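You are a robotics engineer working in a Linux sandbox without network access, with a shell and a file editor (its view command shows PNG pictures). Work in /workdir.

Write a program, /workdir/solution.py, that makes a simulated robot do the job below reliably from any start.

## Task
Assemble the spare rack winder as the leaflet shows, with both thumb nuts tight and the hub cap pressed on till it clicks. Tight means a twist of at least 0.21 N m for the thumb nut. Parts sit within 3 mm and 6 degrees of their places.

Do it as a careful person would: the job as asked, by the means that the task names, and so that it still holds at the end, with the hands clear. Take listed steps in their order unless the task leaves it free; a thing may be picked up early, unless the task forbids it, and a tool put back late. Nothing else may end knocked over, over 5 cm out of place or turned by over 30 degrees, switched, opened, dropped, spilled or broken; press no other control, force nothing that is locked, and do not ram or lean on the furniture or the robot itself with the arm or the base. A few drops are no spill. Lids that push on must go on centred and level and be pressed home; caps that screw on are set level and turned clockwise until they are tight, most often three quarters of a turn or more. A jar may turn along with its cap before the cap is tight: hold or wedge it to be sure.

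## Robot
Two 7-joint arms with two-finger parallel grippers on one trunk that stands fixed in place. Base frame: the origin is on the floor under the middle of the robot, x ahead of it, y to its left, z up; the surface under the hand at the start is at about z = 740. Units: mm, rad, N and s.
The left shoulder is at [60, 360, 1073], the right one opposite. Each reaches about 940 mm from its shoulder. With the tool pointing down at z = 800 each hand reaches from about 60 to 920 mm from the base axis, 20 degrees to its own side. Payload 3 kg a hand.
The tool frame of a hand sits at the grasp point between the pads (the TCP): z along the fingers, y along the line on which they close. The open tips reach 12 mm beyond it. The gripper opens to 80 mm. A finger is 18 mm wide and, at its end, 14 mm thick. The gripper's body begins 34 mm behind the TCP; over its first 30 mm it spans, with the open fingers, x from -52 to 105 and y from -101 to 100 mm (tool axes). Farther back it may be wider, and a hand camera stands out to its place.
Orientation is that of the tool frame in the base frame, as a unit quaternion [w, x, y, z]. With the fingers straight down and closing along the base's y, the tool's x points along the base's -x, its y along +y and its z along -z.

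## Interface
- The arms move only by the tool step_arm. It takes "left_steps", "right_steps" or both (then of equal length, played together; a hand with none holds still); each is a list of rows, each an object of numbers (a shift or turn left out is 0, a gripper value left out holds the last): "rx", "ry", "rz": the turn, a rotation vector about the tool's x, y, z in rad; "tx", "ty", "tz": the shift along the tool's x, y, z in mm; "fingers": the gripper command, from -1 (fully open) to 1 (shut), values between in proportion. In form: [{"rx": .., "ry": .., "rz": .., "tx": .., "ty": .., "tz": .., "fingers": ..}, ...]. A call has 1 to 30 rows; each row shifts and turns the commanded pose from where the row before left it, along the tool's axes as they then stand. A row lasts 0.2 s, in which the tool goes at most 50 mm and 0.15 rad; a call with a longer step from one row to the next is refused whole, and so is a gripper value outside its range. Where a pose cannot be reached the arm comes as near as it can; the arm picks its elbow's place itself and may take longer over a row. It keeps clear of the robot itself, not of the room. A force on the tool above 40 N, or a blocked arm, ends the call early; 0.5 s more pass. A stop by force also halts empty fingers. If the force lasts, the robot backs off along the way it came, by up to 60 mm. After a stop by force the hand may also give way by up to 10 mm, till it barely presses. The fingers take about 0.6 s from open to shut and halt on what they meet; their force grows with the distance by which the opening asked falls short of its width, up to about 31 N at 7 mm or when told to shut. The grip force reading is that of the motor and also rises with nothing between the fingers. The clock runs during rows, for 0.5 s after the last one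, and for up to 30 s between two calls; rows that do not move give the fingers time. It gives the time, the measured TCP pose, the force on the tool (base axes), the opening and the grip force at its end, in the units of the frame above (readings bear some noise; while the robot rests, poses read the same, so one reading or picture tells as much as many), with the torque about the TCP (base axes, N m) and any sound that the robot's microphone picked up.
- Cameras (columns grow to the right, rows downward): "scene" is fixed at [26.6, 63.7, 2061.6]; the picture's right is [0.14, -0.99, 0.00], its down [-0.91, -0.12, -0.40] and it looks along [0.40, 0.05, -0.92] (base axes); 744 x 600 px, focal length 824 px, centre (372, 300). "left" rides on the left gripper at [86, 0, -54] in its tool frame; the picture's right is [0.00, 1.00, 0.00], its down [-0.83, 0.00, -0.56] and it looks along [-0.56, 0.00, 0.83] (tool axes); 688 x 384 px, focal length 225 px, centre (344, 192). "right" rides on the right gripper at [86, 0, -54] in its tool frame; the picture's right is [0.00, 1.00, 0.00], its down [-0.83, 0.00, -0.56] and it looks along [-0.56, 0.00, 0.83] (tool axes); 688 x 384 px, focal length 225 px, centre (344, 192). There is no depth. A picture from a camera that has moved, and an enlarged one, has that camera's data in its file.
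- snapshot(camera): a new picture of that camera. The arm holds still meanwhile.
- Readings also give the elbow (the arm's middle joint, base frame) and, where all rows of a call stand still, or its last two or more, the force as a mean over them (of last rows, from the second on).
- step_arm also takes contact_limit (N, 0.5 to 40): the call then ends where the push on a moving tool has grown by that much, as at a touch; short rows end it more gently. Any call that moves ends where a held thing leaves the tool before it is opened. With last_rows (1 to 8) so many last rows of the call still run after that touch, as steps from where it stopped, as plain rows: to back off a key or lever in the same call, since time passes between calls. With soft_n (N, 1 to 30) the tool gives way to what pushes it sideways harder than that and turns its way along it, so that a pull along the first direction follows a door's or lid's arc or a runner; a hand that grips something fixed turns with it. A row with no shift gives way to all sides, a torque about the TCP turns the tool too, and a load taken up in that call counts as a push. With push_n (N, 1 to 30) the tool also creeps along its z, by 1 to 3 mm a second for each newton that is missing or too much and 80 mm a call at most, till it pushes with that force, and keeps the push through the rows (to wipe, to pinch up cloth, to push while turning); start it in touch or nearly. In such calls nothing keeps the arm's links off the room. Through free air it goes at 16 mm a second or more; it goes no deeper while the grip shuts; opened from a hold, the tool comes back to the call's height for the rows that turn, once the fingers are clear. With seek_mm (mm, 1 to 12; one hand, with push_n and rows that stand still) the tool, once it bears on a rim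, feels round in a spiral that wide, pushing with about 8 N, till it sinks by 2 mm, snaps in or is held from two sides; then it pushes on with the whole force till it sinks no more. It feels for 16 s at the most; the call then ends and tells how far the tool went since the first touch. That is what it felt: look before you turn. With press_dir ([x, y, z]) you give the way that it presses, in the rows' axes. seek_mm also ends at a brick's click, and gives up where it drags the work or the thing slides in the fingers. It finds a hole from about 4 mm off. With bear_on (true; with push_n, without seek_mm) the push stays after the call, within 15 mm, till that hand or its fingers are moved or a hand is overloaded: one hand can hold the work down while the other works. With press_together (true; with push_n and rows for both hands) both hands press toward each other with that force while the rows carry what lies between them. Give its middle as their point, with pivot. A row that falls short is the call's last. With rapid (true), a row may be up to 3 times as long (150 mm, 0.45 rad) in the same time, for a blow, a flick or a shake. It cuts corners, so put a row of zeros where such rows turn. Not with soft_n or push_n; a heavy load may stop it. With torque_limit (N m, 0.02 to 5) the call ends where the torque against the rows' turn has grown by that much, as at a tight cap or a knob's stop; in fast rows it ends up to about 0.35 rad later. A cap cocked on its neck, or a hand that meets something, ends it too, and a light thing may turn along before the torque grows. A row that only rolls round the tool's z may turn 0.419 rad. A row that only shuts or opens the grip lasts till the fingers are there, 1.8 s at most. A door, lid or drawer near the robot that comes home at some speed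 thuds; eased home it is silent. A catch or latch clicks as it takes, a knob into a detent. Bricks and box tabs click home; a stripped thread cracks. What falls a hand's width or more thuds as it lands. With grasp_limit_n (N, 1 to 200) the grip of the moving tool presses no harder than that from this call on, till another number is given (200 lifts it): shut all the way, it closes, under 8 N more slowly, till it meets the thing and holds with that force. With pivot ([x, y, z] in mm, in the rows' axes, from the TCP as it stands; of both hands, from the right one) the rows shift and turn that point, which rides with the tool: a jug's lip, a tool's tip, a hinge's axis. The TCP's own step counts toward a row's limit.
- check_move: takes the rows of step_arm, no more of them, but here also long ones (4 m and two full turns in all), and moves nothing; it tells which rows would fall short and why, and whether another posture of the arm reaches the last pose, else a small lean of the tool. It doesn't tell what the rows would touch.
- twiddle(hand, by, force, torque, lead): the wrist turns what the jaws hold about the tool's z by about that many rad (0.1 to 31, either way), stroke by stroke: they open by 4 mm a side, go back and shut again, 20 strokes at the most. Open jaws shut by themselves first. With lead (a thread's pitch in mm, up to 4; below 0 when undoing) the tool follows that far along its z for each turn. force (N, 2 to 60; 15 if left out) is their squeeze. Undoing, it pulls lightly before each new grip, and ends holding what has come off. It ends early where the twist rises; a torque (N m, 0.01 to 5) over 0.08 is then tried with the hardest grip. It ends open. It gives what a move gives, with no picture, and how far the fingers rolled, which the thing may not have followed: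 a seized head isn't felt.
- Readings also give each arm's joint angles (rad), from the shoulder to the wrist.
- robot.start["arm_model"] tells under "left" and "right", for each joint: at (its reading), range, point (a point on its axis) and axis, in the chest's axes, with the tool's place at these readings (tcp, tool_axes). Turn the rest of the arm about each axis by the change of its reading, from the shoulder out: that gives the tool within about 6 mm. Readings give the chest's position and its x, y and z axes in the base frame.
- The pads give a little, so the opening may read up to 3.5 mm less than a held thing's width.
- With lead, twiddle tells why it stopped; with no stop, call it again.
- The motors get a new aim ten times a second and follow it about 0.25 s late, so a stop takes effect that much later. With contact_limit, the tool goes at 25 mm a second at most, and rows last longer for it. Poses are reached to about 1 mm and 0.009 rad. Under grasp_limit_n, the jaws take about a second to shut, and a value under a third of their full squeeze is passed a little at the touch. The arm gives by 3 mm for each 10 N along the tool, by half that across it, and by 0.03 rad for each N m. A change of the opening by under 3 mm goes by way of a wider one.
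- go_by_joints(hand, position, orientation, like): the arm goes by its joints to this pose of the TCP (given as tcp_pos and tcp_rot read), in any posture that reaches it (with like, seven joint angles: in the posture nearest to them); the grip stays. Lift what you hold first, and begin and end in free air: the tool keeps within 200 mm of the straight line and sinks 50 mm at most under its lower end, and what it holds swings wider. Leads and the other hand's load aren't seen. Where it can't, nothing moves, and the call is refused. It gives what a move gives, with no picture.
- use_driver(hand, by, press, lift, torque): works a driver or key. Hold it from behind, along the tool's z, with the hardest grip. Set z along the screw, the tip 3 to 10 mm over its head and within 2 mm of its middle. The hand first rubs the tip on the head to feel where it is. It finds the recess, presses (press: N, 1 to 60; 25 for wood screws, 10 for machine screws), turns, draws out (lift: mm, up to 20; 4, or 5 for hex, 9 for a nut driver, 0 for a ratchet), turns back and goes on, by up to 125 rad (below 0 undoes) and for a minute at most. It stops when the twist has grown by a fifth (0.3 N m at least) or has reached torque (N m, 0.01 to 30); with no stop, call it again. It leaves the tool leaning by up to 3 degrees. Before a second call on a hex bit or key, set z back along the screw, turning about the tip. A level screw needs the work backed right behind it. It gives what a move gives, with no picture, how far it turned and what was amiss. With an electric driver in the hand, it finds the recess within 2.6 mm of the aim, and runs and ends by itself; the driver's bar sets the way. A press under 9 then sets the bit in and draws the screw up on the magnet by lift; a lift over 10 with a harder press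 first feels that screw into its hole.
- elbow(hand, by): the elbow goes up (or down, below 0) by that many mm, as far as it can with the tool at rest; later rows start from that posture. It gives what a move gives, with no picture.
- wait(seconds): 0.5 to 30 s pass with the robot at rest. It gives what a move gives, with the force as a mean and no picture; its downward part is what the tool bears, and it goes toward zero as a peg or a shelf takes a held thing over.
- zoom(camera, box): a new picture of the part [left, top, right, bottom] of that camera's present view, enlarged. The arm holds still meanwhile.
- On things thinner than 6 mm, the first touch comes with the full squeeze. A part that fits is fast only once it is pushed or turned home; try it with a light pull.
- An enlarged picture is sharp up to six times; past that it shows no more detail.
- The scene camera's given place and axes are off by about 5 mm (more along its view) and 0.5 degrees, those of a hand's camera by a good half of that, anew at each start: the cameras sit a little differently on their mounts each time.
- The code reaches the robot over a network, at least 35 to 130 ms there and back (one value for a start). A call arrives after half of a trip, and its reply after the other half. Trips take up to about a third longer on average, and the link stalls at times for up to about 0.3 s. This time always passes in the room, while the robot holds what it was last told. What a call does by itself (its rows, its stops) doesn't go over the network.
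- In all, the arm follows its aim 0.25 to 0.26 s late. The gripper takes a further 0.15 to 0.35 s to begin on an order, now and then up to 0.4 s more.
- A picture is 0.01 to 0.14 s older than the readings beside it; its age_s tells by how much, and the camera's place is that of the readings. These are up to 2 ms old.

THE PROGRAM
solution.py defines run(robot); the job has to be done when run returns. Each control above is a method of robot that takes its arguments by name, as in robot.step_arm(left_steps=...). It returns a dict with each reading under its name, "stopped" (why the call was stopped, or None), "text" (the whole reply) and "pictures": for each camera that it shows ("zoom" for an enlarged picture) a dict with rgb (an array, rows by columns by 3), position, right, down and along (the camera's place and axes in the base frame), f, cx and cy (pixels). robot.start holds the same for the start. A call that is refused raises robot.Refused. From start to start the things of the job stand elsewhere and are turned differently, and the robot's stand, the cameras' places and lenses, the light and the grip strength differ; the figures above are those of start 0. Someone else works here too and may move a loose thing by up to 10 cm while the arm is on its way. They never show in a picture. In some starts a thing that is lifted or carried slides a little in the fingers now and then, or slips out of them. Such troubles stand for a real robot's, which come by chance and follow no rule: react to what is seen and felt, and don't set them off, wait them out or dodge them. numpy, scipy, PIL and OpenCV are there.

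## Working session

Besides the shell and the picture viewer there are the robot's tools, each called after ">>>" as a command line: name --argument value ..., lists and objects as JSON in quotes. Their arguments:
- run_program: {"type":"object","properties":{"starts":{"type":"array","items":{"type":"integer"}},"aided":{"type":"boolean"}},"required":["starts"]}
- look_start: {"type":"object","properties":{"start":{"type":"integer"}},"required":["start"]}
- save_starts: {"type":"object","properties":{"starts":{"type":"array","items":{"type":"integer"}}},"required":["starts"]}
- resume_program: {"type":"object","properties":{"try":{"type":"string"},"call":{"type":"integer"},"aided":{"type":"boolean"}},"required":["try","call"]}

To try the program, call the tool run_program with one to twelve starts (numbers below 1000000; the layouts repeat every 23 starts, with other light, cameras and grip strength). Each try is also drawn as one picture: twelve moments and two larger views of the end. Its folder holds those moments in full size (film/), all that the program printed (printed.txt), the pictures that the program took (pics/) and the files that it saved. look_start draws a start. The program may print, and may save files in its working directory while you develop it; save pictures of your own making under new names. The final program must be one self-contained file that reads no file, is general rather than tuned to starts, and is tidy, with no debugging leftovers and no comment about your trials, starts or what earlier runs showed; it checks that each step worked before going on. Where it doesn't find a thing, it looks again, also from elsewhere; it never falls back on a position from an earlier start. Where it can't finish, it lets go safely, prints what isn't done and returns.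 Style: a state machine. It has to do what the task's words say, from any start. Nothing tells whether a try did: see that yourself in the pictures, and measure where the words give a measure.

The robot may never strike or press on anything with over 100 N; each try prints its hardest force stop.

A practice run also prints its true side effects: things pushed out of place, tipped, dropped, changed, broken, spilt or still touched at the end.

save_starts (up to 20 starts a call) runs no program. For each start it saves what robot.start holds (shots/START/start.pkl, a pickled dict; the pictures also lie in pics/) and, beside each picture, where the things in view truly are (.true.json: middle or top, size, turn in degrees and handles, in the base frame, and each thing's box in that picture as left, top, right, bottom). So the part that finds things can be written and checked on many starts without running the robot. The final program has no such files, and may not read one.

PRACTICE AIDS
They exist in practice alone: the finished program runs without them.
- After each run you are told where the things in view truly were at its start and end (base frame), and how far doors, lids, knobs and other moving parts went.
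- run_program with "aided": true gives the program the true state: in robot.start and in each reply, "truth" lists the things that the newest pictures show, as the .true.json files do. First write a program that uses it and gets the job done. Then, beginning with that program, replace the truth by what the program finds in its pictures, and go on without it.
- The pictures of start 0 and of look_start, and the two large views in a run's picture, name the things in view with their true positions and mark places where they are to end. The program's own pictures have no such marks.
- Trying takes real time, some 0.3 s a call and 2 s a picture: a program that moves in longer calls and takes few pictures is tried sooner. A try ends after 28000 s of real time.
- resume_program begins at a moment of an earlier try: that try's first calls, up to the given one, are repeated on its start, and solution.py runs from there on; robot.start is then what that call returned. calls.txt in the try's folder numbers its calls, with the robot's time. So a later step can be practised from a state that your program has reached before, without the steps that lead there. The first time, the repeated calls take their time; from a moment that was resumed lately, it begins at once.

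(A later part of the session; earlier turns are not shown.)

>>> run_program --starts '[313,308,309,316,299,301,305,312]' --aided true

```text
start 313: the program ran to its end; ended at 1629 s after 691 calls; force stops 0; side effects: none; picture: runs/030_start313/film.png
truly, at the start (base frame, mm): wire drum middle [545.0, 274.0, 747.0], turned 25.0 degrees; wire drum middle [563.0, 382.0, 747.0], turned -96.0 degrees; large gear middle [848.0, 374.0, 758.0], turned 101.0 degrees; ratchet wheel middle [686.0, 343.0, 762.0], turned -173.0 degrees; small gear middle [575.0, 144.0, 750.0], turned -144.0 degrees; pawl middle [835.0, 73.0, 750.0], turned 167.0 degrees; spacer sleeve middle [665.0, -162.0, 773.0], turned -40.0 degrees; spacer sleeve middle [675.0, -200.0, 773.0], turned 26.0 degrees; cover plate middle [813.0, -190.0, 761.0], turned -90.0 degrees; crank handle middle [608.0, 53.0, 750.0], turned -58.0 degrees; thumb nut middle [726.0, -236.0, 756.0], turned -26.0 degrees; thumb nut middle [582.0, -79.0, 747.0], turned -100.0 degrees; hub cap middle [822.0, -12.0, 748.0], turned -171.0 degrees; beige parts board middle [743.0, -190.0, 755.0], turned -90.0 degrees; winder wall plate middle [718.0, 70.0, 792.0], turned -90.0 degrees; green parts board middle [743.0, 330.0, 744.0], turned -90.0 degrees
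truly, at the end (base frame, mm): wire drum middle [545.0, 274.0, 747.0], turned 25.0 degrees; wire drum middle [563.0, 382.0, 747.0], turned -96.0 degrees; large gear middle [848.0, 376.0, 758.0], turned 100.0 degrees; ratchet wheel middle [702.0, 68.0, 761.0], turned 158.0 degrees; small gear middle [575.0, 144.0, 750.0], turned -144.0 degrees; pawl middle [730.0, 39.0, 758.0], turned -109.0 degrees; spacer sleeve middle [665.0, -162.0, 773.0], turned -40.0 degrees; spacer sleeve middle [675.0, -200.0, 773.0], turned 26.0 degrees; cover plate middle [813.0, -190.0, 761.0], turned -90.0 degrees; crank handle middle [597.0, 71.0, 749.0], turned -51.0 degrees; thumb nut middle [726.0, -236.0, 756.0], turned -26.0 degrees; thumb nut middle [582.0, -79.0, 747.0], turned -100.0 degrees; hub cap middle [822.0, -12.0, 748.0], turned -171.0 degrees
The pawl is not where it seemed to be.
The fingers did not close on the pawl.
The fingers did not close on the pawl.
The fingers did not close on the pawl.
The fingers did not close on the pawl.
The fingers did not close on the pawl.
The fingers did not close on the pawl.
The fingers did not close on the pawl.
The fingers did not close on the pawl.
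The fingers did not close on the pawl.
The fingers did not close on the pawl.
The fingers did not close on the pawl.
The fingers did not close on the pawl.
The pawl is not where it seemed to be.
make_room: there is no way to take the pawl
make_room: there is no way to take the pawl
make_room: there is no way to take the pawl
make_room: there is no way to take the pawl
make_room: there is no way to take the pawl
make_room: there is no way to take the pawl
make_room: there is no way to take the pawl
end: left 15 states 165 calls 691 real 2127 cpu 442

start 308: the program ran to its end; ended at 1720 s after 711 calls; force stops 0; side effects: none; picture: runs/030_start308/film.png
truly, at the start (base frame, mm): wire drum middle [513.0, 139.0, 747.0], turned -51.0 degrees; wire drum middle [648.0, 297.0, 756.0], turned 61.0 degrees; large gear middle [793.0, 308.0, 758.0], turned -90.0 degrees; ratchet wheel middle [829.0, 29.0, 753.0], turned -175.0 degrees; small gear middle [628.0, -6.0, 750.0], turned -123.0 degrees; pawl middle [792.0, 190.0, 759.0], turned 159.0 degrees; spacer sleeve middle [664.0, -168.0, 773.0], turned 99.0 degrees; spacer sleeve middle [606.0, -291.0, 764.0], turned -69.0 degrees; cover plate middle [813.0, -290.0, 761.0], turned -90.0 degrees; crank handle middle [612.0, -199.0, 754.0], turned 1.0 degrees; thumb nut middle [755.0, -179.0, 756.0], turned -14.0 degrees; thumb nut middle [613.0, -129.0, 747.0], turned -8.0 degrees; hub cap middle [698.0, -212.0, 757.0], turned -85.0 degrees; green parts board middle [743.0, 230.0, 744.0], turned -90.0 degrees; beige parts board middle [743.0, -290.0, 755.0], turned -90.0 degrees; winder wall plate middle [718.0, -30.0, 792.0], turned -90.0 degrees
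truly, at the end (base frame, mm): wire drum middle [513.0, 139.0, 747.0], turned -51.0 degrees; wire drum middle [648.0, 297.0, 756.0], turned 61.0 degrees; large gear middle [793.0, 308.0, 758.0], turned -90.0 degrees; ratchet wheel middle [720.0, -56.0, 761.0], turned -179.0 degrees; small gear middle [628.0, -6.0, 750.0], turned -123.0 degrees; pawl middle [708.0, -72.0, 762.0], turned -117.0 degrees; spacer sleeve middle [664.0, -168.0, 773.0], turned 99.0 degrees; spacer sleeve middle [606.0, -291.0, 764.0], turned -69.0 degrees; cover plate middle [813.0, -290.0, 761.0], turned -90.0 degrees; crank handle middle [612.0, -199.0, 754.0], turned 1.0 degrees; thumb nut middle [755.0, -179.0, 756.0], turned -14.0 degrees; thumb nut middle [613.0, -129.0, 747.0], turned -8.0 degrees; hub cap middle [698.0, -212.0, 757.0], turned -85.0 degrees
The pawl is not where it seemed to be.
The pawl is not where it seemed to be.
The pawl is not where it seemed to be.
make_room: there is no way to take the pawl
make_room: there is no way to take the pawl
make_room: there is no way to take the pawl
make_room: there is no way to take the pawl
make_room: there is no way to take the pawl
make_room: there is no way to take the pawl
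make_room: there is no way to take the pawl
end: left 15 states 155 calls 711 real 2352 cpu 545

start 309: the program ran to its end; ended at 1008 s after 398 calls; force stops 0; side effects: none; picture: runs/030_start309/film.png
truly, at the start (base frame, mm): wire drum middle [668.0, 216.0, 756.0], turned 113.0 degrees; wire drum middle [536.0, 201.0, 747.0], turned -135.0 degrees; large gear middle [599.0, 314.0, 749.0], turned -36.0 degrees; ratchet wheel middle [580.0, 55.0, 753.0], turned 150.0 degrees; small gear middle [617.0, 114.0, 750.0], turned 40.0 degrees; pawl middle [805.0, -24.0, 750.0], turned 165.0 degrees; spacer sleeve middle [590.0, -210.0, 764.0], turned 62.0 degrees; spacer sleeve middle [588.0, -368.0, 764.0], turned -151.0 degrees; cover plate middle [813.0, -240.0, 761.0], turned -90.0 degrees; crank handle middle [736.0, -235.0, 758.0], turned 177.0 degrees; thumb nut middle [593.0, -129.0, 747.0], turned 78.0 degrees; thumb nut middle [876.0, -277.0, 747.0], turned -117.0 degrees; hub cap middle [641.0, 20.0, 748.0], turned -44.0 degrees; winder wall plate middle [718.0, 20.0, 792.0], turned -90.0 degrees; green parts board middle [743.0, 280.0, 744.0], turned -90.0 degrees; beige parts board middle [743.0, -240.0, 755.0], turned -90.0 degrees
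truly, at the end (base frame, mm): wire drum middle [668.0, 216.0, 756.0], turned 113.0 degrees; wire drum middle [536.0, 201.0, 747.0], turned -135.0 degrees; large gear middle [599.0, 314.0, 749.0], turned -36.0 degrees; ratchet wheel middle [718.0, -11.0, 761.0], turned 138.0 degrees; small gear middle [617.0, 114.0, 750.0], turned 40.0 degrees; pawl middle [723.0, -29.0, 758.0], turned -120.0 degrees; spacer sleeve middle [590.0, -210.0, 764.0], turned 62.0 degrees; spacer sleeve middle [588.0, -368.0, 764.0], turned -151.0 degrees; cover plate middle [813.0, -240.0, 761.0], turned -90.0 degrees; crank handle middle [736.0, -235.0, 758.0], turned 177.0 degrees; thumb nut middle [593.0, -129.0, 747.0], turned 78.0 degrees; thumb nut middle [876.0, -277.0, 747.0], turned -117.0 degrees; hub cap middle [641.0, 20.0, 748.0], turned -44.0 degrees
The fingers did not close on the pawl.
The pawl is not where it seemed to be.
The pawl does not show under the hand.
make_room: there is no way to take the pawl
make_room: there is no way to take the pawl
make_room: there is no way to take the pawl
make_room: there is no way to take the pawl
make_room: there is no way to take the pawl
make_room: there is no way to take the pawl
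make_room: there is no way to take the pawl
make_room: there is no way to take the pawl
make_room: there is no way to take the pawl
make_room: there is no way to take the pawl
end: left 15 states 110 calls 398 real 1374 cpu 275

start 316: the program ran to its end; ended at 1099 s after 491 calls; force stops 0; side effects: none; picture: runs/030_start316/film.png
truly, at the start (base frame, mm): wire drum middle [635.0, 340.0, 756.0], turned -148.0 degrees; wire drum middle [586.0, 133.0, 747.0], turned 58.0 degrees; large gear middle [656.0, 245.0, 758.0], turned 94.0 degrees; ratchet wheel middle [599.0, 55.0, 753.0], turned -24.0 degrees; small gear middle [769.0, 217.0, 759.0], turned 41.0 degrees; pawl middle [535.0, 288.0, 750.0], turned 148.0 degrees; spacer sleeve middle [660.0, -126.0, 773.0], turned -109.0 degrees; spacer sleeve middle [455.0, -219.0, 764.0], turned 133.0 degrees; cover plate middle [813.0, -240.0, 761.0], turned -90.0 degrees; crank handle middle [807.0, 77.0, 750.0], turned -85.0 degrees; thumb nut middle [570.0, -344.0, 747.0], turned -110.0 degrees; thumb nut middle [905.0, -292.0, 747.0], turned -163.0 degrees; hub cap middle [577.0, -60.0, 748.0], turned 135.0 degrees; beige parts board middle [743.0, -240.0, 755.0], turned -90.0 degrees; green parts board middle [743.0, 280.0, 744.0], turned -90.0 degrees; yellow t-shirt middle [806.0, -484.0, 776.0]
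truly, at the end (base frame, mm): wire drum middle [635.0, 340.0, 756.0], turned -148.0 degrees; wire drum middle [586.0, 133.0, 747.0], turned 58.0 degrees; large gear middle [656.0, 245.0, 758.0], turned 94.0 degrees; ratchet wheel middle [718.0, -6.0, 761.0], turned -17.0 degrees; small gear middle [769.0, 217.0, 759.0], turned 41.0 degrees; pawl middle [733.0, -27.0, 758.0], turned -147.0 degrees; spacer sleeve middle [660.0, -126.0, 773.0], turned -109.0 degrees; spacer sleeve middle [455.0, -219.0, 764.0], turned 133.0 degrees; cover plate middle [813.0, -240.0, 761.0], turned -90.0 degrees; crank handle middle [807.0, 77.0, 750.0], turned -85.0 degrees; thumb nut middle [570.0, -344.0, 747.0], turned -110.0 degrees; thumb nut middle [905.0, -292.0, 747.0], turned -163.0 degrees; hub cap middle [577.0, -60.0, 748.0], turned 135.0 degrees
The pawl is not where it seemed to be.
The pawl is not where it seemed to be.
The pawl is not where it seemed to be.
The pawl is not where it seemed to be.
The pawl is not where it seemed to be.
make_room: there is no way to take the pawl
make_room: there is no way to take the pawl
make_room: there is no way to take the pawl
make_room: there is no way to take the pawl
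make_room: there is no way to take the pawl
make_room: there is no way to take the pawl
make_room: there is no way to take the pawl
make_room: there is no way to take the pawl
make_room: there is no way to take the pawl
end: left 15 states 113 calls 491 real 1610 cpu 307

start 299: the program ran to its end; ended at 2309 s after 964 calls; force stops 1, the hardest at 43 N; side effects: none; picture: runs/030_start299/film.png
truly, at the start (base frame, mm): wire drum middle [583.0, 420.0, 756.0], turned -90.0 degrees; wire drum middle [462.0, 91.0, 747.0], turned -70.0 degrees; large gear middle [438.0, 378.0, 749.0], turned 172.0 degrees; ratchet wheel middle [485.0, 225.0, 753.0], turned -115.0 degrees; small gear middle [667.0, 339.0, 759.0], turned 50.0 degrees; pawl middle [710.0, 67.0, 750.0], turned -88.0 degrees; spacer sleeve middle [500.0, -21.0, 764.0], turned 40.0 degrees; spacer sleeve middle [489.0, -82.0, 764.0], turned -28.0 degrees; cover plate middle [713.0, -190.0, 761.0], turned -90.0 degrees; crank handle middle [590.0, -113.0, 758.0], turned -102.0 degrees; thumb nut middle [773.0, 84.0, 747.0], turned 169.0 degrees; thumb nut middle [440.0, -170.0, 747.0], turned -66.0 degrees; hub cap middle [707.0, -63.0, 757.0], turned 68.0 degrees; green parts board middle [643.0, 330.0, 744.0], turned -90.0 degrees; beige parts board middle [643.0, -190.0, 755.0], turned -90.0 degrees; winder wall plate middle [618.0, 70.0, 792.0], turned -90.0 degrees
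truly, at the end (base frame, mm): wire drum middle [583.0, 420.0, 756.0], turned -90.0 degrees; wire drum middle [462.0, 91.0, 747.0], turned -70.0 degrees; large gear middle [438.0, 378.0, 749.0], turned 172.0 degrees; ratchet wheel middle [618.0, 52.0, 761.0], turned -141.0 degrees; small gear middle [667.0, 339.0, 759.0], turned 50.0 degrees; pawl middle [620.0, 27.0, 753.0], turned -146.0 degrees; spacer sleeve middle [431.0, 220.0, 764.0], turned 60.0 degrees; spacer sleeve middle [489.0, -82.0, 764.0], turned -28.0 degrees; cover plate middle [713.0, -190.0, 761.0], turned -90.0 degrees; crank handle middle [590.0, -113.0, 758.0], turned -102.0 degrees; thumb nut middle [773.0, 84.0, 747.0], turned 169.0 degrees; thumb nut middle [440.0, -170.0, 747.0], turned -66.0 degrees; hub cap middle [707.0, -63.0, 757.0], turned 68.0 degrees; winder wall plate middle [619.0, 77.0, 792.0], turned -91.0 degrees; beige parts board middle [643.0, -190.0, 755.0], turned -90.0 degrees; green parts board middle [643.0, 330.0, 744.0], turned -90.0 degrees
The pawl does not show under the hand.
The pawl does not show under the hand.
make_room: there is no way to take the pawl
The pawl is not where it seemed to be.
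The spacer sleeve is moved to a free spot first.
The fingers did not close on the pawl.
grasp: the left arm was stopped: stopped in row 23 (left hand): the force on the tool passed its limit at 43 N (the readings are from after the stop); the commanded pose is now the measured one
The pawl is not where it seemed to be.
The pawl is not where it seemed to be.
make_room: there is no way to take the pawl
CUT by dev cap
end: left 15 states 200 calls 964 real 3007 cpu 761

start 301: the program ran to its end; ended at 1489 s after 614 calls; force stops 0; side effects: none; picture: runs/030_start301/film.png
truly, at the start (base frame, mm): wire drum middle [527.0, 287.0, 754.0], turned -46.0 degrees; wire drum middle [406.0, 176.0, 747.0], turned -83.0 degrees; large gear middle [756.0, 298.0, 758.0], turned 134.0 degrees; ratchet wheel middle [652.0, 111.0, 762.0], turned -20.0 degrees; small gear middle [552.0, 214.0, 759.0], turned 153.0 degrees; pawl middle [520.0, -77.0, 750.0], turned -46.0 degrees; spacer sleeve middle [723.0, -402.0, 773.0], turned 116.0 degrees; spacer sleeve middle [479.0, -368.0, 764.0], turned 11.0 degrees; cover plate middle [713.0, -290.0, 761.0], turned -90.0 degrees; crank handle middle [522.0, -291.0, 754.0], turned 5.0 degrees; thumb nut middle [731.0, 40.0, 747.0], turned 145.0 degrees; thumb nut middle [823.0, -288.0, 747.0], turned 163.0 degrees; hub cap middle [545.0, -237.0, 757.0], turned -11.0 degrees; beige parts board middle [643.0, -290.0, 755.0], turned -90.0 degrees; green parts board middle [643.0, 230.0, 744.0], turned -90.0 degrees; yellow t-shirt middle [706.0, -534.0, 776.0]
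truly, at the end (base frame, mm): wire drum middle [527.0, 287.0, 754.0], turned -46.0 degrees; wire drum middle [406.0, 176.0, 747.0], turned -83.0 degrees; large gear middle [756.0, 298.0, 758.0], turned 134.0 degrees; ratchet wheel middle [618.0, -54.0, 761.0], turned -20.0 degrees; small gear middle [552.0, 214.0, 759.0], turned 153.0 degrees; pawl middle [590.0, -11.0, 753.0], turned 10.0 degrees; spacer sleeve middle [723.0, -402.0, 773.0], turned 116.0 degrees; spacer sleeve middle [479.0, -368.0, 764.0], turned 11.0 degrees; cover plate middle [713.0, -290.0, 761.0], turned -90.0 degrees; crank handle middle [522.0, -291.0, 754.0], turned 5.0 degrees; thumb nut middle [731.0, 40.0, 747.0], turned 145.0 degrees; thumb nut middle [823.0, -288.0, 747.0], turned 163.0 degrees; hub cap middle [545.0, -237.0, 757.0], turned -11.0 degrees; red t-shirt middle [690.0, 474.0, 776.0]; yellow t-shirt middle [706.0, -534.0, 776.0]; blue wash tub middle [698.0, -538.0, 762.0], turned 90.0 degrees
The pawl does not show under the hand.
The pawl does not show under the hand.
The pawl on the pin does not show.
The pawl is not where it seemed to be.
The pawl is not where it seemed to be.
The pawl is not where it seemed to be.
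The pawl is not where it seemed to be.
The pawl is not where it seemed to be.
The pawl is not where it seemed to be.
The pawl is not where it seemed to be.
The pawl is not where it seemed to be.
The pawl is not where it seemed to be.
end: left 15 states 106 calls 614 real 2119 cpu 491

start 305: the program ran to its end; ended at 1964 s after 763 calls; force stops 1, the hardest at 40 N; side effects: none; picture: runs/030_start305/film.png
truly, at the start (base frame, mm): wire drum middle [795.0, 453.0, 756.0], turned 120.0 degrees; wire drum middle [687.0, 446.0, 756.0], turned -99.0 degrees; large gear middle [483.0, 406.0, 749.0], turned -51.0 degrees; ratchet wheel middle [846.0, 375.0, 753.0], turned -130.0 degrees; small gear middle [649.0, 292.0, 759.0], turned 121.0 degrees; pawl middle [810.0, 128.0, 750.0], turned -57.0 degrees; spacer sleeve middle [552.0, -104.0, 748.0], turned 92.0 degrees; spacer sleeve middle [641.0, -116.0, 773.0], turned 67.0 degrees; cover plate middle [763.0, -140.0, 761.0], turned -90.0 degrees; crank handle middle [471.0, 147.0, 750.0], turned 40.0 degrees; thumb nut middle [516.0, 81.0, 747.0], turned 14.0 degrees; thumb nut middle [584.0, -217.0, 756.0], turned -82.0 degrees; hub cap middle [817.0, 36.0, 748.0], turned -71.0 degrees; beige parts board middle [693.0, -140.0, 755.0], turned -90.0 degrees; green parts board middle [693.0, 380.0, 744.0], turned -90.0 degrees; yellow t-shirt middle [756.0, -384.0, 776.0]
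truly, at the end (base frame, mm): wire drum middle [795.0, 453.0, 756.0], turned 120.0 degrees; wire drum middle [687.0, 446.0, 756.0], turned -99.0 degrees; large gear middle [483.0, 406.0, 749.0], turned -51.0 degrees; ratchet wheel middle [652.0, 85.0, 761.0], turned -144.0 degrees; small gear middle [649.0, 292.0, 759.0], turned 121.0 degrees; pawl middle [656.0, 67.0, 753.0], turned -129.0 degrees; spacer sleeve middle [552.0, -104.0, 748.0], turned 92.0 degrees; spacer sleeve middle [641.0, -116.0, 773.0], turned 67.0 degrees; cover plate middle [763.0, -140.0, 761.0], turned -90.0 degrees; crank handle middle [471.0, 147.0, 750.0], turned 40.0 degrees; thumb nut middle [516.0, 81.0, 747.0], turned 14.0 degrees; thumb nut middle [584.0, -217.0, 756.0], turned -82.0 degrees; hub cap middle [817.0, 36.0, 748.0], turned -71.0 degrees; green parts board middle [693.0, 380.0, 744.0], turned -90.0 degrees; red t-shirt middle [740.0, 624.0, 776.0]
The pawl is not where it seemed to be.
The pawl is not where it seemed to be.
The pawl is not where it seemed to be.
The pawl is not where it seemed to be.
The pawl is not where it seemed to be.
make_room: there is no way to take the pawl
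make_room: there is no way to take the pawl
make_room: there is no way to take the pawl
make_room: there is no way to take the pawl
make_room: there is no way to take the pawl
make_room: there is no way to take the pawl
The pawl is not where it seemed to be.
make_room: the right arm was stopped: stopped in row 6 (right hand): the force on the tool passed its limit at 40 N (the readings are from after the stop); the commanded pose is now the measured one
end: left 15 states 165 calls 763 real 2567 cpu 624

start 312: the program ran to its end; ended at 1759 s after 691 calls; force stops 0; side effects: none; picture: runs/030_start312/film.png
truly, at the start (base frame, mm): wire drum middle [763.0, 433.0, 756.0], turned 155.0 degrees; wire drum middle [491.0, 434.0, 747.0], turned 100.0 degrees; large gear middle [553.0, 346.0, 754.0], turned 15.0 degrees; ratchet wheel middle [787.0, 165.0, 753.0], turned 105.0 degrees; small gear middle [858.0, 370.0, 750.0], turned -62.0 degrees; pawl middle [516.0, 279.0, 750.0], turned 175.0 degrees; spacer sleeve middle [855.0, -187.0, 764.0], turned -51.0 degrees; spacer sleeve middle [782.0, -253.0, 773.0], turned 83.0 degrees; cover plate middle [763.0, -140.0, 761.0], turned -90.0 degrees; crank handle middle [578.0, -164.0, 755.0], turned 163.0 degrees; thumb nut middle [769.0, 64.0, 747.0], turned 15.0 degrees; thumb nut middle [515.0, 186.0, 747.0], turned -63.0 degrees; hub cap middle [496.0, -235.0, 748.0], turned 179.0 degrees; winder wall plate middle [668.0, 120.0, 792.0], turned -90.0 degrees; beige parts board middle [693.0, -140.0, 755.0], turned -90.0 degrees; yellow t-shirt middle [756.0, -384.0, 776.0]
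truly, at the end (base frame, mm): wire drum middle [763.0, 433.0, 756.0], turned 155.0 degrees; wire drum middle [491.0, 434.0, 747.0], turned 100.0 degrees; large gear middle [553.0, 346.0, 754.0], turned 15.0 degrees; ratchet wheel middle [657.0, 97.0, 761.0], turned 79.0 degrees; small gear middle [858.0, 370.0, 750.0], turned -62.0 degrees; pawl middle [665.0, 77.0, 753.0], turned -125.0 degrees; spacer sleeve middle [782.0, -253.0, 773.0], turned 83.0 degrees; cover plate middle [763.0, -140.0, 761.0], turned -90.0 degrees; crank handle middle [578.0, -164.0, 755.0], turned 163.0 degrees; thumb nut middle [769.0, 64.0, 747.0], turned 15.0 degrees; thumb nut middle [515.0, 186.0, 747.0], turned -63.0 degrees; hub cap middle [496.0, -235.0, 748.0], turned 179.0 degrees; green parts board middle [693.0, 380.0, 744.0], turned -90.0 degrees; red t-shirt middle [740.0, 624.0, 776.0]
survey: the left arm fell short
The pawl is not where it seemed to be.
The pawl is not where it seemed to be.
The pawl is not where it seemed to be.
The fingers did not close on the pawl.
The pawl is not where it seemed to be.
make_room: there is no way to take the pawl
make_room: there is no way to take the pawl
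make_room: there is no way to take the pawl
make_room: there is no way to take the pawl
make_room: there is no way to take the pawl
make_room: there is no way to take the pawl
make_room: there is no way to take the pawl
make_room: there is no way to take the pawl
make_room: there is no way to take the pawl
end: left 15 states 157 calls 691 real 2494 cpu 624
```

```bash
cd /workdir; cp old/final_029.py solution.py; for r in runs/030_*; do echo == $r; grep "TESTDROP\|NUDGE\|LIES\|not where\|did not close\|   grasp \|stop:\|does not show" $r/log.txt | grep -v ratchet | sed 's/stopped in row \([0-9]*\) ([a-z]* hand): \(.\{14\}\).*\(\[.*\[\)/r\1 \2 \3/; s/  */ /g; s/pawl //; s/\.[0-9]//g; s/>> The //; s/ tw.*//' | uniq | awk '{k=$0; if(!(k in s)||s[k]<1) print; s[k]++}' | cut -c1-90 | head -48 | tr '\n' ';' ; echo; done | cut -c1-2300
```

```text
== runs/030_start299
 grasp right c0 lean0 op32 h0 [484. 225. 764.] tilt0; LIES tilt 0 at [ 2 92 9]; grasp left c36 lean18 op30 h0 [708. 56. 764.] tilt18; TESTDROP at [54 2 92]; LIES tilt 90 at [49 23 13]; NUDGE tilt 90 at [49 23 13] 7 gap 0 lean 40 to [64 49 13]; LIES tilt 90 at [58 40 13]; grasp right c91 lean-54 op23 h0 [653. -3. 764.] tilt36; stop: r6 the force on t [407 -10 769] [-0 -0 0]; LIES tilt 0 at [ 69 -209 10]; grasp right c21 lean18 op30 h0 [402. -9. 764.] tilt18; TESTDROP at [-45 1 68]; LIES tilt 0 at [-56 11 18]; NUDGE tilt 0 at [-56 11 18] 14 gap 5 lean 28 to [-36 -23 18]; LIES tilt 180 at [-39 -18 18]; NUDGE tilt 180 at [-39 -18 18] 20 gap 5 lean 48 to [-39 -88 18]; does not show under the hand.; LIES tilt 0 at [-42 -12 18]; NUDGE tilt 0 at [-42 -12 18] 20 gap 5 lean 48 to [-42 -82 18]; LIES tilt 0 at [-40 -5 18]; grasp right c46 lean36 op30 h0 [602. 103. 771.] tilt36; TESTDROP at [50 0 90]; LIES tilt 89 at [110 -37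 10]; grasp left c87 lean-96 op36 h1 [585. -34. 765.] tilt20; LIES tilt 91 at [-107 -184 5]; grasp left c65 lean78 op30 h0 [437. 193. 755.] tilt13; stop: r7 the force on t [437 188 758] [ 0 -0 0]; stop: r3 the held thing [435 188 773] [-0 -0 1]; LIES tilt 89 at [-103 -183 5]; grasp right c59 lean-42 op30 h0 [438. 187. 758.] tilt47; TESTDROP at [50 -1 77]; LIES tilt 0 at [47 1 18]; NUDGE tilt 0 at [47 1 18] 7 gap 5 lean 28 to [63. -7 18]; LIES tilt 0 at [62 4 18]; NUDGE tilt 0 at [62 4 18] 5 gap 5 lean 28 to [41 -8 18]; LIES tilt 0 at [46 -0 18]; NUDGE tilt 0 at [46 -0 18] 4 gap 5 lean 28 to [ 55 -15 18]; LIES tilt 180 at [ 50 -14 18]; NUDGE tilt 180 at [ 50 -14 18] 14 gap 5 lean 40 to [37 -7 18]; LIES tilt 91 at [41 -2 11]; NUDGE tilt 91 at [41 -2 11] 0; LIES tilt 0 at [48 0 18]; NUDGE tilt 0 at [48 0 18] 4 gap 0 lean 40 to [ 48 -29 18]; LIES tilt 93 at [ 40. -20 13]; NUDGE tilt 93 at [ 40. -20 13] 4 gap 0 lean 28 to [ 25. -46 13]; is not where it seemed to be.; LIES tilt 91 at [ 38 -27 13]; LIES spacer sleeve tilt 0 at [ 90 -118 24];
== runs/030_start301
 grasp left c0 lean0 op32 h0 [652. 111. 773.] tilt0; LIES tilt 0 at [ 48. -98 10]; grasp left c25 lean24 op30 h0 [525. -87. 764.] tilt24; stop: r22 the held thing [604 9 818. ] [0 0 0. ]; LIES tilt 89 at [-57. -22 12]; NUDGE tilt 89 at [-57. -22 12] 24 gap 5 lean 48 to [-56 -92 12]; does not show under the hand.; LIES tilt 92 at [-57 -22 13]; NUDGE tilt 92 at [-57 -22 13] 22 gap 5 lean 48 to [-57 -92 13]; LIES tilt 92 at [-56 -22 13]; NUDGE tilt 92 at [-56 -22 13] 24 gap 5 lean 48 to [-56 -92 13]; stop: r7 the force on t [590 18 765] [0 0 0]; LIES tilt 92 at [-57 -32 13]; grasp right c118 lean144 op29 h1 [582. 40. 765.] tilt43; stop: r6 the force on t [450 -17 769] [-0 0 0]; LIES tilt 89 at [ -1 -167 6]; grasp right c52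 lean-48 op30 h0 [463. -20. 756.] tilt41; stop: r6 the force on t [463 9 765] [ 1 -0 0]; LIES tilt 0 at [ -28 -149 10]; grasp right c21 lean18 op30 h0 [469. 10. 764.] tilt18; stop: r8 the held thing [588 -67. 882] [ 0 -0 0]; on the pin does not show.; LIES tilt 90 at [ 4 -22 13]; NUDGE tilt 90 at [ 4 -22 13] 14 gap 5 lean 28 to [ 65. -57 13]; is not where it seemed to be.; LIES tilt 90 at [ 4 -21 13]; NUDGE tilt 90 at [ 4 -21 13] 14 gap 5 lean 28 to [ 64 -57. 13]; LIES tilt 89 at [ 4. -21 13]; NUDGE tilt 89 at [ 4. -21 13] 14 gap 5 lean 28 to [ 64 -56 13]; LIES tilt 89 at [ 3 -21 12]; NUDGE tilt 89 at [ 3 -21 12] 14 gap 5 lean 28 to [ 64 -57. 12]; LIES tilt 90 at [ 3 -21 13]; NUDGE tilt 90 at [ 3 -21 13] 14 gap 5 lean 28 to [ 64 -57. 13]; LIES tilt 89 at [ 4. -21 13. ]; NUDGE tilt 89 at [ 4. -21 13. ] 14 gap 0 lean 40 to [-11. -47 13. ]; LIES tilt 89 at [ 3 -23 13]; NUDGE tilt 89 at [ 3 -23 13] 14 gap 5 lean 48 to [-57 -58. 13]; LIES tilt 91 at [ 3 -23. 13]; NUDGE tilt 91 at [ 3 -23. 13] 14 gap 5 lean 16 to [-66 -22 13]; LIES tilt 89 at [ 4 -23. 13]; NUDGE tilt 89 at [ 4 -23. 13] 14 gap 5 lean 16 to [-65 -22 13]; stop: r5 the force on t [595 3 773] [-0 0 4];
== runs/030_start305
 grasp left c9 lean-12 op32 h0 [845. 375. 766.] tilt12; LIES tilt 0 at [ -7 142 10. ]; grasp left c31 lean30 op30 h0 [813. 116. 763.] tilt30; TESTDROP at [48 0 79]; LIES tilt 90 at [ 49 -25 13]; NUDGE tilt 90 at [ 49 -25 13] 6 gap 0 lean 48 to [ 64. -51 13]; is not where it seemed to be.; LIES tilt 91 at [ 50 -22 13]; NUDGE tilt 91 at [ 50 -22 13] 10 gap 0 lean 48 to [ 50 -52 13]; LIES tilt 92 at [ 55 -14 13]; NUDGE tilt 92 at [ 55 -14 13] 10 gap 0 lean 48 to [ 81 -30. 13]; LIES tilt 90 at [ 63 -19 24]; NUDGE tilt 90 at [ 63 -19 24] 12 gap 5 lean 40 to [133 -19 24]; LIES tilt 90 at [ 54 -14 12];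 NUDGE tilt 90 at [ 54 -14 12] 10 gap 0 lean 48 to [ 54 -44 12]; LIES tilt 91 at [ 53 -16 13]; NUDGE tilt 91 at [ 53 -16 13] 10 gap 0 lean 40 to [ 53 -46 13]; NUDGE tilt 91 at [ 53 -16 13] 10 gap 25 lean 28 to [46 -3 13]; stop: r9 the force on t [626 51. 766] [ 0. -0 0]; LIES tilt 92 at [50 -6 13]; NUDGE tilt 92 at [50 -6 13] 6 gap 5 lean 28 to [37 0 13]; LIES tilt 92 at [42 0 13]; NUDGE tilt 92 at [42 0 13] 0; LIES tilt 92 at [42 0 12]; NUDGE tilt 92 at [42 0 12] 0; LIES tilt 91 at [42 0 13]; NUDGE tilt 91 at [42 0 13] 0; LIES tilt 92 at [42 -0 13]; NUDGE tilt 92 at [42 -0 13] 2 gap 0 lean 48 to [ 68 -15 13]; LIES tilt 90 at [ 59 -14 8]; NUDGE tilt 90 at [ 59 -14 8] 4 gap 5 lean 28 to [ 44. -23. 8]; stop: r6 the force on t [655 30 824] [-1 -0 0]; LIES tilt 89 at [ 57. -12 6]; NUDGE tilt 89 at [ 57. -12 6] 4 gap 0 lean 48 to [ 31. -27 6]; stop: r6 the force on t [648 79 779. ] [ 0 -0 -0]; LIES tilt 93 at [56 -9 4]; NUDGE tilt 93 at [56 -9 4] 4 gap 0 lean 48 to [ 71 -35 4]; LIES tilt 95 at [ 57 -22 25]; NUDGE tilt 95 at [ 57 -22 25] 20 gap 5 lean 28 to [118 12. 25]; stop: r7 the force on t [622 74 781] [ 0 0 -0]; stop: r7 the force on t [635 51 781. ] [-0 -0 0]; LIES tilt 90 at [ 55 -19 24. ]; NUDGE tilt 90 at [ 55 -19 24. ] 10 gap 5 lean 40 to [125 -19 24. ]; stop: r5 the force on t [643 88 853] [0 0 0]; LIES tilt 89 at [ 55 -18 24]; NUDGE tilt 89 at [ 55 -18 24] 8 gap 5 lean 48 to [125 -19 24]; stop: r5 the force on t [644 91 855] [-0 0. -0]; LIES tilt 89 at [ 55 -19 24];
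== runs/030_start308
 grasp left c28 lean18 op32 h0 [827. 29. 766.] tilt18; LIES tilt 0 at [-220 73 19]; grasp left c32 lean18 op30 h0 [782. 197. 773.] tilt18; TESTDROP at [-45 -0 72]; LIES tilt 0 at [-57 11 17]; NUDGE tilt 0 at [-57 11 17] 12 gap 5 lean 40 to [-65 26 17]; LIES tilt 0 at [-58 19 18]; NUDGE tilt 0 at [-58 19 18] 20 gap 5 lean 16 to [-128 19 18]; is not where it seemed to be.; LIES tilt 0 at [-80 13 18]; NUDGE tilt 0 at [-80 13 18] 12 gap 5 lean 28 to [-45 74 18]; stop: r12 the force on t [750 50 770] [-0 -0 -0]; LIES tilt 0 at [-64 42 18]; grasp left c31 lean0 op30 h0 [760. 25. 773.] tilt0; stop: r6 the force on t [488 -10 764] [-0 -0 -0]; LIES tilt 0 at [ -29 -228 10]; grasp left c21 lean18 op30 h0 [486. -11. 764.] tilt18; TESTDROP at [-48. -2 67]; LIES tilt 0 at [-58 9 18]; NUDGE tilt 0 at [-58 9 18] 10 gap 5 lean 28 to [-41 -0 18]; LIES tilt 180 at [-37 11 17]; NUDGE tilt 180 at [-37 11 17] 13 gap 5 lean 16 to [-50 4 17]; LIES tilt 0 at [-57. 8 18]; NUDGE tilt 0 at [-57. 8 18] 11 gap 5 lean 28 to [-44. 1 18]; LIES tilt 0 at [-36 8 17]; NUDGE tilt 0 at [-36 8 17] 5 gap 5 lean 40 to [-27 23 17]; LIES tilt 90 at [-61 3 13]; grasp left c131 lean-48 op36 h1 [723. 35. 764.] tilt50; LIES tilt 92 at [ -30 -214 4]; grasp left c51 lean78 op30 h0 [494. 13. 755.] tilt14; stop: r6 the force on t [478 -1. 766. ] [0. 0 1]; LIES tilt 0 at [ -25 -229 10]; grasp right c17 lean18 op30 h0 [478. 0. 762.] tilt18; TESTDROP at [-47 -2 73]; LIES tilt 0 at [-55 11 18]; NUDGE tilt 0 at [-55 11 18] 10 gap 5 lean 28 to [-42 4. 18]; LIES tilt 0 at [-38 11 18]; NUDGE tilt 0 at [-38 11 18] 10 gap 0 lean 48 to [-38 -18 18]; LIES tilt 0 at [-58 11 18]; NUDGE tilt 0 at [-58 11 18] 8 gap 5 lean 28 to [-41 1 18]; LIES tilt 0 at [-37 7 18]; NUDGE tilt 0 at [-37 7 18] 7 gap 5 lean 40 to [-29.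 23. 18]; stop: r6 the force on t [713. 14 776] [ 0 0 -0]; LIES tilt 180 at [-36 13. 18. ]; NUDGE tilt 180 at [-36 13. 18. ] 10 gap 5 lean 16 to [-49 5 18. ]; LIES tilt 0 at [-55 14 18]; NUDGE tilt 0 at [-55 14 18] 13 gap 5 lean 28 to [-47 -0 18]; LIES tilt 0 at [-54. 5 18];
== runs/030_start309
 grasp right c0 lean0 op32 h0 [580. 55. 764.] tilt0; LIES tilt 0 at [44 86 11]; grasp right c32 lean12 op30 h0 [793. -21. 763.] tilt12; fingers did not close on the pawl.; is not where it seemed to be.; LIES tilt 0 at [107 148 10]; grasp right c23 lean-24 op30 h0 [853. -86. 762.] tilt24; stop: r6 the force on t [478 -57 760] [ 0 0. -0]; LIES tilt 0 at [ 77 -226 10]; grasp right c21 lean18 op30 h0 [480. -53. 764.] tilt18; TESTDROP at [50 0 91]; LIES tilt 0 at [52 8 18]; NUDGE tilt 0 at [52 8 18] 2 gap 0 lean 48 to [ 52 -11 18]; LIES tilt 88 at [55 -2 25]; NUDGE tilt 88 at [55 -2 25] 14 gap 5 lean 48 to [63 12 25]; stop: r8 the force on t [684. -19 781] [0. 0 0]; LIES tilt 90 at [54 -2. 25]; NUDGE tilt 90 at [54 -2. 25] 12 gap 0 lean 48 to [ 69 -27 25]; LIES tilt 93 at [ 60 -16 25]; NUDGE tilt 93 at [ 60 -16 25] 14 gap 5 lean 28 to [130 -16 25]; stop: r4 the force on t [698 -17 856] [ 1 -0 -0]; LIES tilt 93 at [ 52 -11 17]; NUDGE tilt 93 at [ 52 -11 17] 4 gap 5 lean 16 to [39 -4 17]; stop: r3 the force on t [686 -62 764] [ 0 -0 -0]; LIES tilt 91 at [51 -8 18]; NUDGE tilt 91 at [51 -8 18] 4 gap 5 lean 48 to [38 -0 18]; stop: r5 the force on t [686 -65 817] [-1 -1 0]; LIES tilt 89 at [51 -8 19]; NUDGE tilt 89 at [51 -8 19] 6 gap 0 lean 48 to [ 51 -38 19]; stop: r4 the force on t [699 -27 788] [ 0 -0 0]; LIES tilt 87 at [60 -1 26]; NUDGE tilt 87 at [60 -1 26] 6 gap 5 lean 40 to [60 16 26]; does not show under the hand.; LIES tilt 90 at [51 3 18]; NUDGE tilt 90 at [51 3 18] 0; LIES tilt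 90 at [51 3 19]; NUDGE tilt 90 at [51 3 19] 1 gap 5 lean 40 to [38 -3 19]; LIES tilt 92 at [50. 4 10]; NUDGE tilt 92 at [50. 4 10] 0; LIES tilt 90 at [49. 5. 14]; NUDGE tilt 90 at [49. 5. 14] 0; LIES tilt 91 at [49 4 13]; NUDGE tilt 91 at [49 4 13] 0; LIES tilt 90 at [49 4 14]; NUDGE tilt 90 at [49 4 14] 0; LIES tilt 90 at [48 4 14]; NUDGE tilt 90 at [48 4 14] 0; LIES tilt 91 at [49. 4 13];
== runs/030_start312
 grasp left c1 lean0 op32 h0 [787. 164. 764.] tilt0; LIES tilt 0 at [-159 -151 10]; grasp left c40 lean-36 op30 h0 [503. 284. 763.] tilt36; TESTDROP at [50 -1 87. ]; LIES tilt 0 at [50. 6 18]; NUDGE tilt 0 at [50. 6 18] 1 gap 5 lean 28 to [ 50. -11. 18]; stop: r5 the force on t [689 68 772] [-0 0 -0]; LIES tilt 0 at [50 5 17]; NUDGE tilt 0 at [50 5 17] 1 gap 25 lean 28 to [57 -7 17]; LIES tilt 180 at [48 -1. 18]; NUDGE tilt 180 at [48 -1. 18] 4 gap 0 lean 40 to [ 38 -18 18]; is not where it seemed to be.; LIES tilt 91 at [41 10 13]; NUDGE tilt 91 at [41 10 13] 3 gap 5 lean 28 to [50 -4 13]; LIES tilt 88 at [51. 3 25]; NUDGE tilt 88 at [51. 3 25] 12 gap 5 lean 48 to [66 12 25]; LIES tilt 88 at [49. 5 25. ]; NUDGE tilt 88 at [49. 5 25. ] 8 gap 5 lean 28 to [64 14 25. ]; LIES tilt 92 at [42. 11 12]; NUDGE tilt 92 at [42. 11 12] 2 gap 5 lean 28 to [50 -3 12]; LIES tilt 88 at [52 2 25]; NUDGE tilt 88 at [52 2 25] 12 gap 5 lean 48 to [65 10 25]; LIES tilt 92 at [43 9 12]; NUDGE tilt 92 at [43 9 12] 2 gap 25 lean 28 to [50 -3. 12]; LIES tilt 91 at [43 9. 13]; NUDGE tilt 91 at [43 9. 13] 2 gap 5 lean 28 to [52 -6 13]; LIES tilt 88 at [51 3 26. ]; NUDGE tilt 88 at [51 3 26. ] 12 gap 5 lean 48 to [64 10 26. ]; LIES tilt 89 at [50 4 25]; NUDGE tilt 89 at [50 4 25] 7 gap 5 lean 40 to [50 22 25]; LIES tilt 92 at [43 10 12]; NUDGE tilt 92 at [43 10 12] 2 gap 25 lean 28 to [50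 -2 12]; LIES tilt 92 at [43 10. 13. ]; NUDGE tilt 92 at [43 10. 13. ] 2 gap 25 lean 28 to [50 -2 13. ]; LIES tilt 89 at [51 4 25]; NUDGE tilt 89 at [51 4 25] 12 gap 25 lean 48 to [51 19. 25]; stop: r9 the force on t [660 69 789] [-1 -0 -1]; LIES tilt 91 at [43 10 12]; NUDGE tilt 91 at [43 10 12] 2 gap 25 lean 28 to [50 -2 12]; LIES tilt 88 at [52 3 25]; NUDGE tilt 88 at [52 3 25] 13 gap 25 lean 40 to [52 18 25]; LIES tilt 90 at [43 10 13]; NUDGE tilt 90 at [43 10 13] 2 gap 5 lean 28 to [ 55 -11 13]; LIES tilt 93 at [55. 2 25]; grasp left c188 lean42 op36 h1 [667. 60. 784.] tilt49; fingers did not close on the pawl.; LIES tilt 91 at [44 2 13]; NUDGE tilt 91 at [44 2 13] 2 gap 5 lean 28 to [ 53 -12 13];
== runs/030_start313
 grasp left c0 lean0 op32 h0 [686. 343. 773.] tilt0; LIES tilt 0 at [ -2 117 10]; grasp left c19 lean18 op30 h0 [823. 75. 762.] tilt18; LIES tilt 0 at [ 70 -225 10]; grasp right c21 lean24 op30 h0 [483. 7. 762.] tilt24; TESTDROP at [47 -0 86]; LIES tilt 91 at [ 56 -29 13]; NUDGE tilt 91 at [ 56 -29 13] 4 gap 0 lean 40 to [ 82 -44 13]; LIES tilt 90 at [ 65 -34 13]; NUDGE tilt 90 at [ 65 -34 13] 16 gap 5 lean 28 to [135 -34 13]; is not where it seemed to be.; LIES tilt 93 at [ 66 -33 13]; NUDGE tilt 93 at [ 66 -33 13] 16 gap 0 lean 28 to [ 66 -63 13]; LIES tilt 90 at [ 65. -47 13]; grasp left c95 lean-96 op29 h1 [669. 6. 762.] tilt4; stop: r5 the force on t [667 3 782. ] [-0 -1 0]; fingers did not close on the pawl.; LIES tilt 91 at [ 65 -47 13]; grasp right c134 lean-96 op29 h1 [669. 6. 762.] tilt5; stop: r5 the force on t [668 5 782] [-0 0. 0]; LIES tilt 91 at [ 65. -47 13]; grasp right c171 lean84 op29 h1 [667. 6. 763.] tilt16; stop: r5 the force on t [667 5. 781] [-0 -0 1. ]; LIES tilt 90 at [ 65 -47 13]; NUDGE tilt 90 at [ 65 -47 13] 18 gap 5 lean 28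 to [ 4 -82 13]; stop: r9 the force on t [670 -1. 767] [ 0 0 -0]; LIES tilt 90 at [ 44 -65 13]; grasp right c63 lean84 op36 h1 [658. 27. 763.] tilt18; stop: r7 the force on t [656 26 770. ] [-0 0. 0]; LIES tilt 89 at [ 44 -65 13]; grasp left c104 lean84 op36 h1 [659. 27. 763.] tilt16; stop: r6 the force on t [657 25 769] [-0 0 1]; LIES tilt 90 at [ 43 -65 13]; grasp left c141 lean-66 op36 h1 [648. 26. 761.] tilt32; stop: r8 the force on t [649 25 765. ] [-0 -0 -0]; LIES tilt 93 at [ 44 -65 12]; NUDGE tilt 93 at [ 44 -65 12] 24 gap 5 lean 28 to [-25 -65 12]; stop: r6 the force on t [647 12 765] [-0 -0 -0]; LIES tilt 90 at [ 33 -64 12]; grasp left c63 lean84 op36 h1 [660. 36. 762.] tilt17; stop: r6 the force on t [659 36 772. ] [ 0. -0 0. ]; LIES tilt 92 at [ 33 -64 12]; grasp right c107 lean84 op36 h1 [658. 36. 762.] tilt16; stop: r5 the force on t [659 35 773] [ 0 -0 0]; LIES tilt 90 at [ 34 -65 14]; grasp right c142 lean-66 op36 h1 [657. 36. 762.] tilt34; stop: r6 the force on t [656 37 772] [-0 1 1]; LIES tilt 90 at [ 33 -64 13];
== runs/030_start316
 grasp right c0 lean0 op32 h0 [598. 55. 764.] tilt0; LIES tilt 0 at [-267. -183. 10]; grasp left c26 lean24 op30 h0 [525. 296. 762.] tilt24; TESTDROP at [-47 0 74]; LIES tilt 0 at [-61 13 18]; NUDGE tilt 0 at [-61 13 18] 11 gap 5 lean 16 to [-131 14. 18]; is not where it seemed to be.; LIES tilt 0 at [-87 8 18]; grasp left c72 lean-24 op30 h0 [729. 100. 776.] tilt24; LIES tilt 0 at [ 59 -228 10]; grasp left c16 lean24 op30 h0 [483. -50. 762.] tilt24; TESTDROP at [53 2 89]; LIES tilt 0 at [47 20 17]; NUDGE tilt 0 at [47 20 17] 2 gap 5 lean 28 to [109 20 17]; LIES tilt 0 at [47 19 18. ]; NUDGE tilt 0 at [47 19 18. ] 2 gap 5 lean 28 to [110 19 18. ]; LIES tilt 0 at [47 19 18]; NUDGE tilt 0 at [47 19 18] 2 gap 5 lean 28 to [110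 19 18]; LIES tilt 0 at [50 17 18]; NUDGE tilt 0 at [50 17 18] 2 gap 5 lean 28 to [37 9 18]; LIES tilt 0 at [43 7 18. ]; NUDGE tilt 0 at [43 7 18. ] 0; LIES tilt 0 at [47 14 17]; NUDGE tilt 0 at [47 14 17] 0; LIES tilt 0 at [47 14 18]; NUDGE tilt 0 at [47 14 18] 0; LIES tilt 0 at [48 14 18]; NUDGE tilt 0 at [48 14 18] 0;
```

```bash
cd /workdir && cmp solution.py old/final_029.py && echo same; wc -l solution.py src/*; ls runs | tail -30; ls
```

```text
same
  2518 solution.py
   221 src/a_geom.py
    56 src/b_parts.py
   261 src/c_view.py
   115 src/d_find.py
   276 src/e_kinds.py
   166 src/f_chart.py
   257 src/g_arm.py
   404 src/h_plan.py
    87 src/i_pose.py
   690 src/j_job.py
  5051 total
028_start304
028_start305
028_start306
028_start310
028_start311
028_start312
028_start314
028_start315
028_start318
028_start319
029_start300
029_start301
029_start303
029_start307
029_start308
029_start309
029_start313
029_start316
029_start317
029_start320
029_start321
029_start329
030_start299
030_start301
030_start305
030_start308
030_start309
030_start312
030_start313
030_start316
c1.py
c10.py
c7.py
c8.py
cs.py
dev.py
ds.py
e.py
e21.py
e22.py
e23.py
ed.py
h1.py
h2.py
h3.py
h4.py
h5.py
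h6.py
hk1.py
hnew.py
hook_a.py
hook_drop.py
hook_n.py
hook_p.py
hv.py
hv2.py
lg.sh
m1.py
mc.py
mc2.py
mc3.py
mc4.py
mc_028_start299.pkl
mc_028_start311.pkl
mk.py
mont.py
n1.py
o1.txt
o2.txt
old
p1.py
p2.py
p3.py
p4.py
p5.py
p6.py
p7.py
pics
runs
s1.py
s2.py
s3.py
s4.py
s5.py
shots
solution.py
src
start0
t.py
t2.py
unused.py
v
w1.py
w2.py
x1.py
x2.py
x3.py
x4.py
z_dev.py
```

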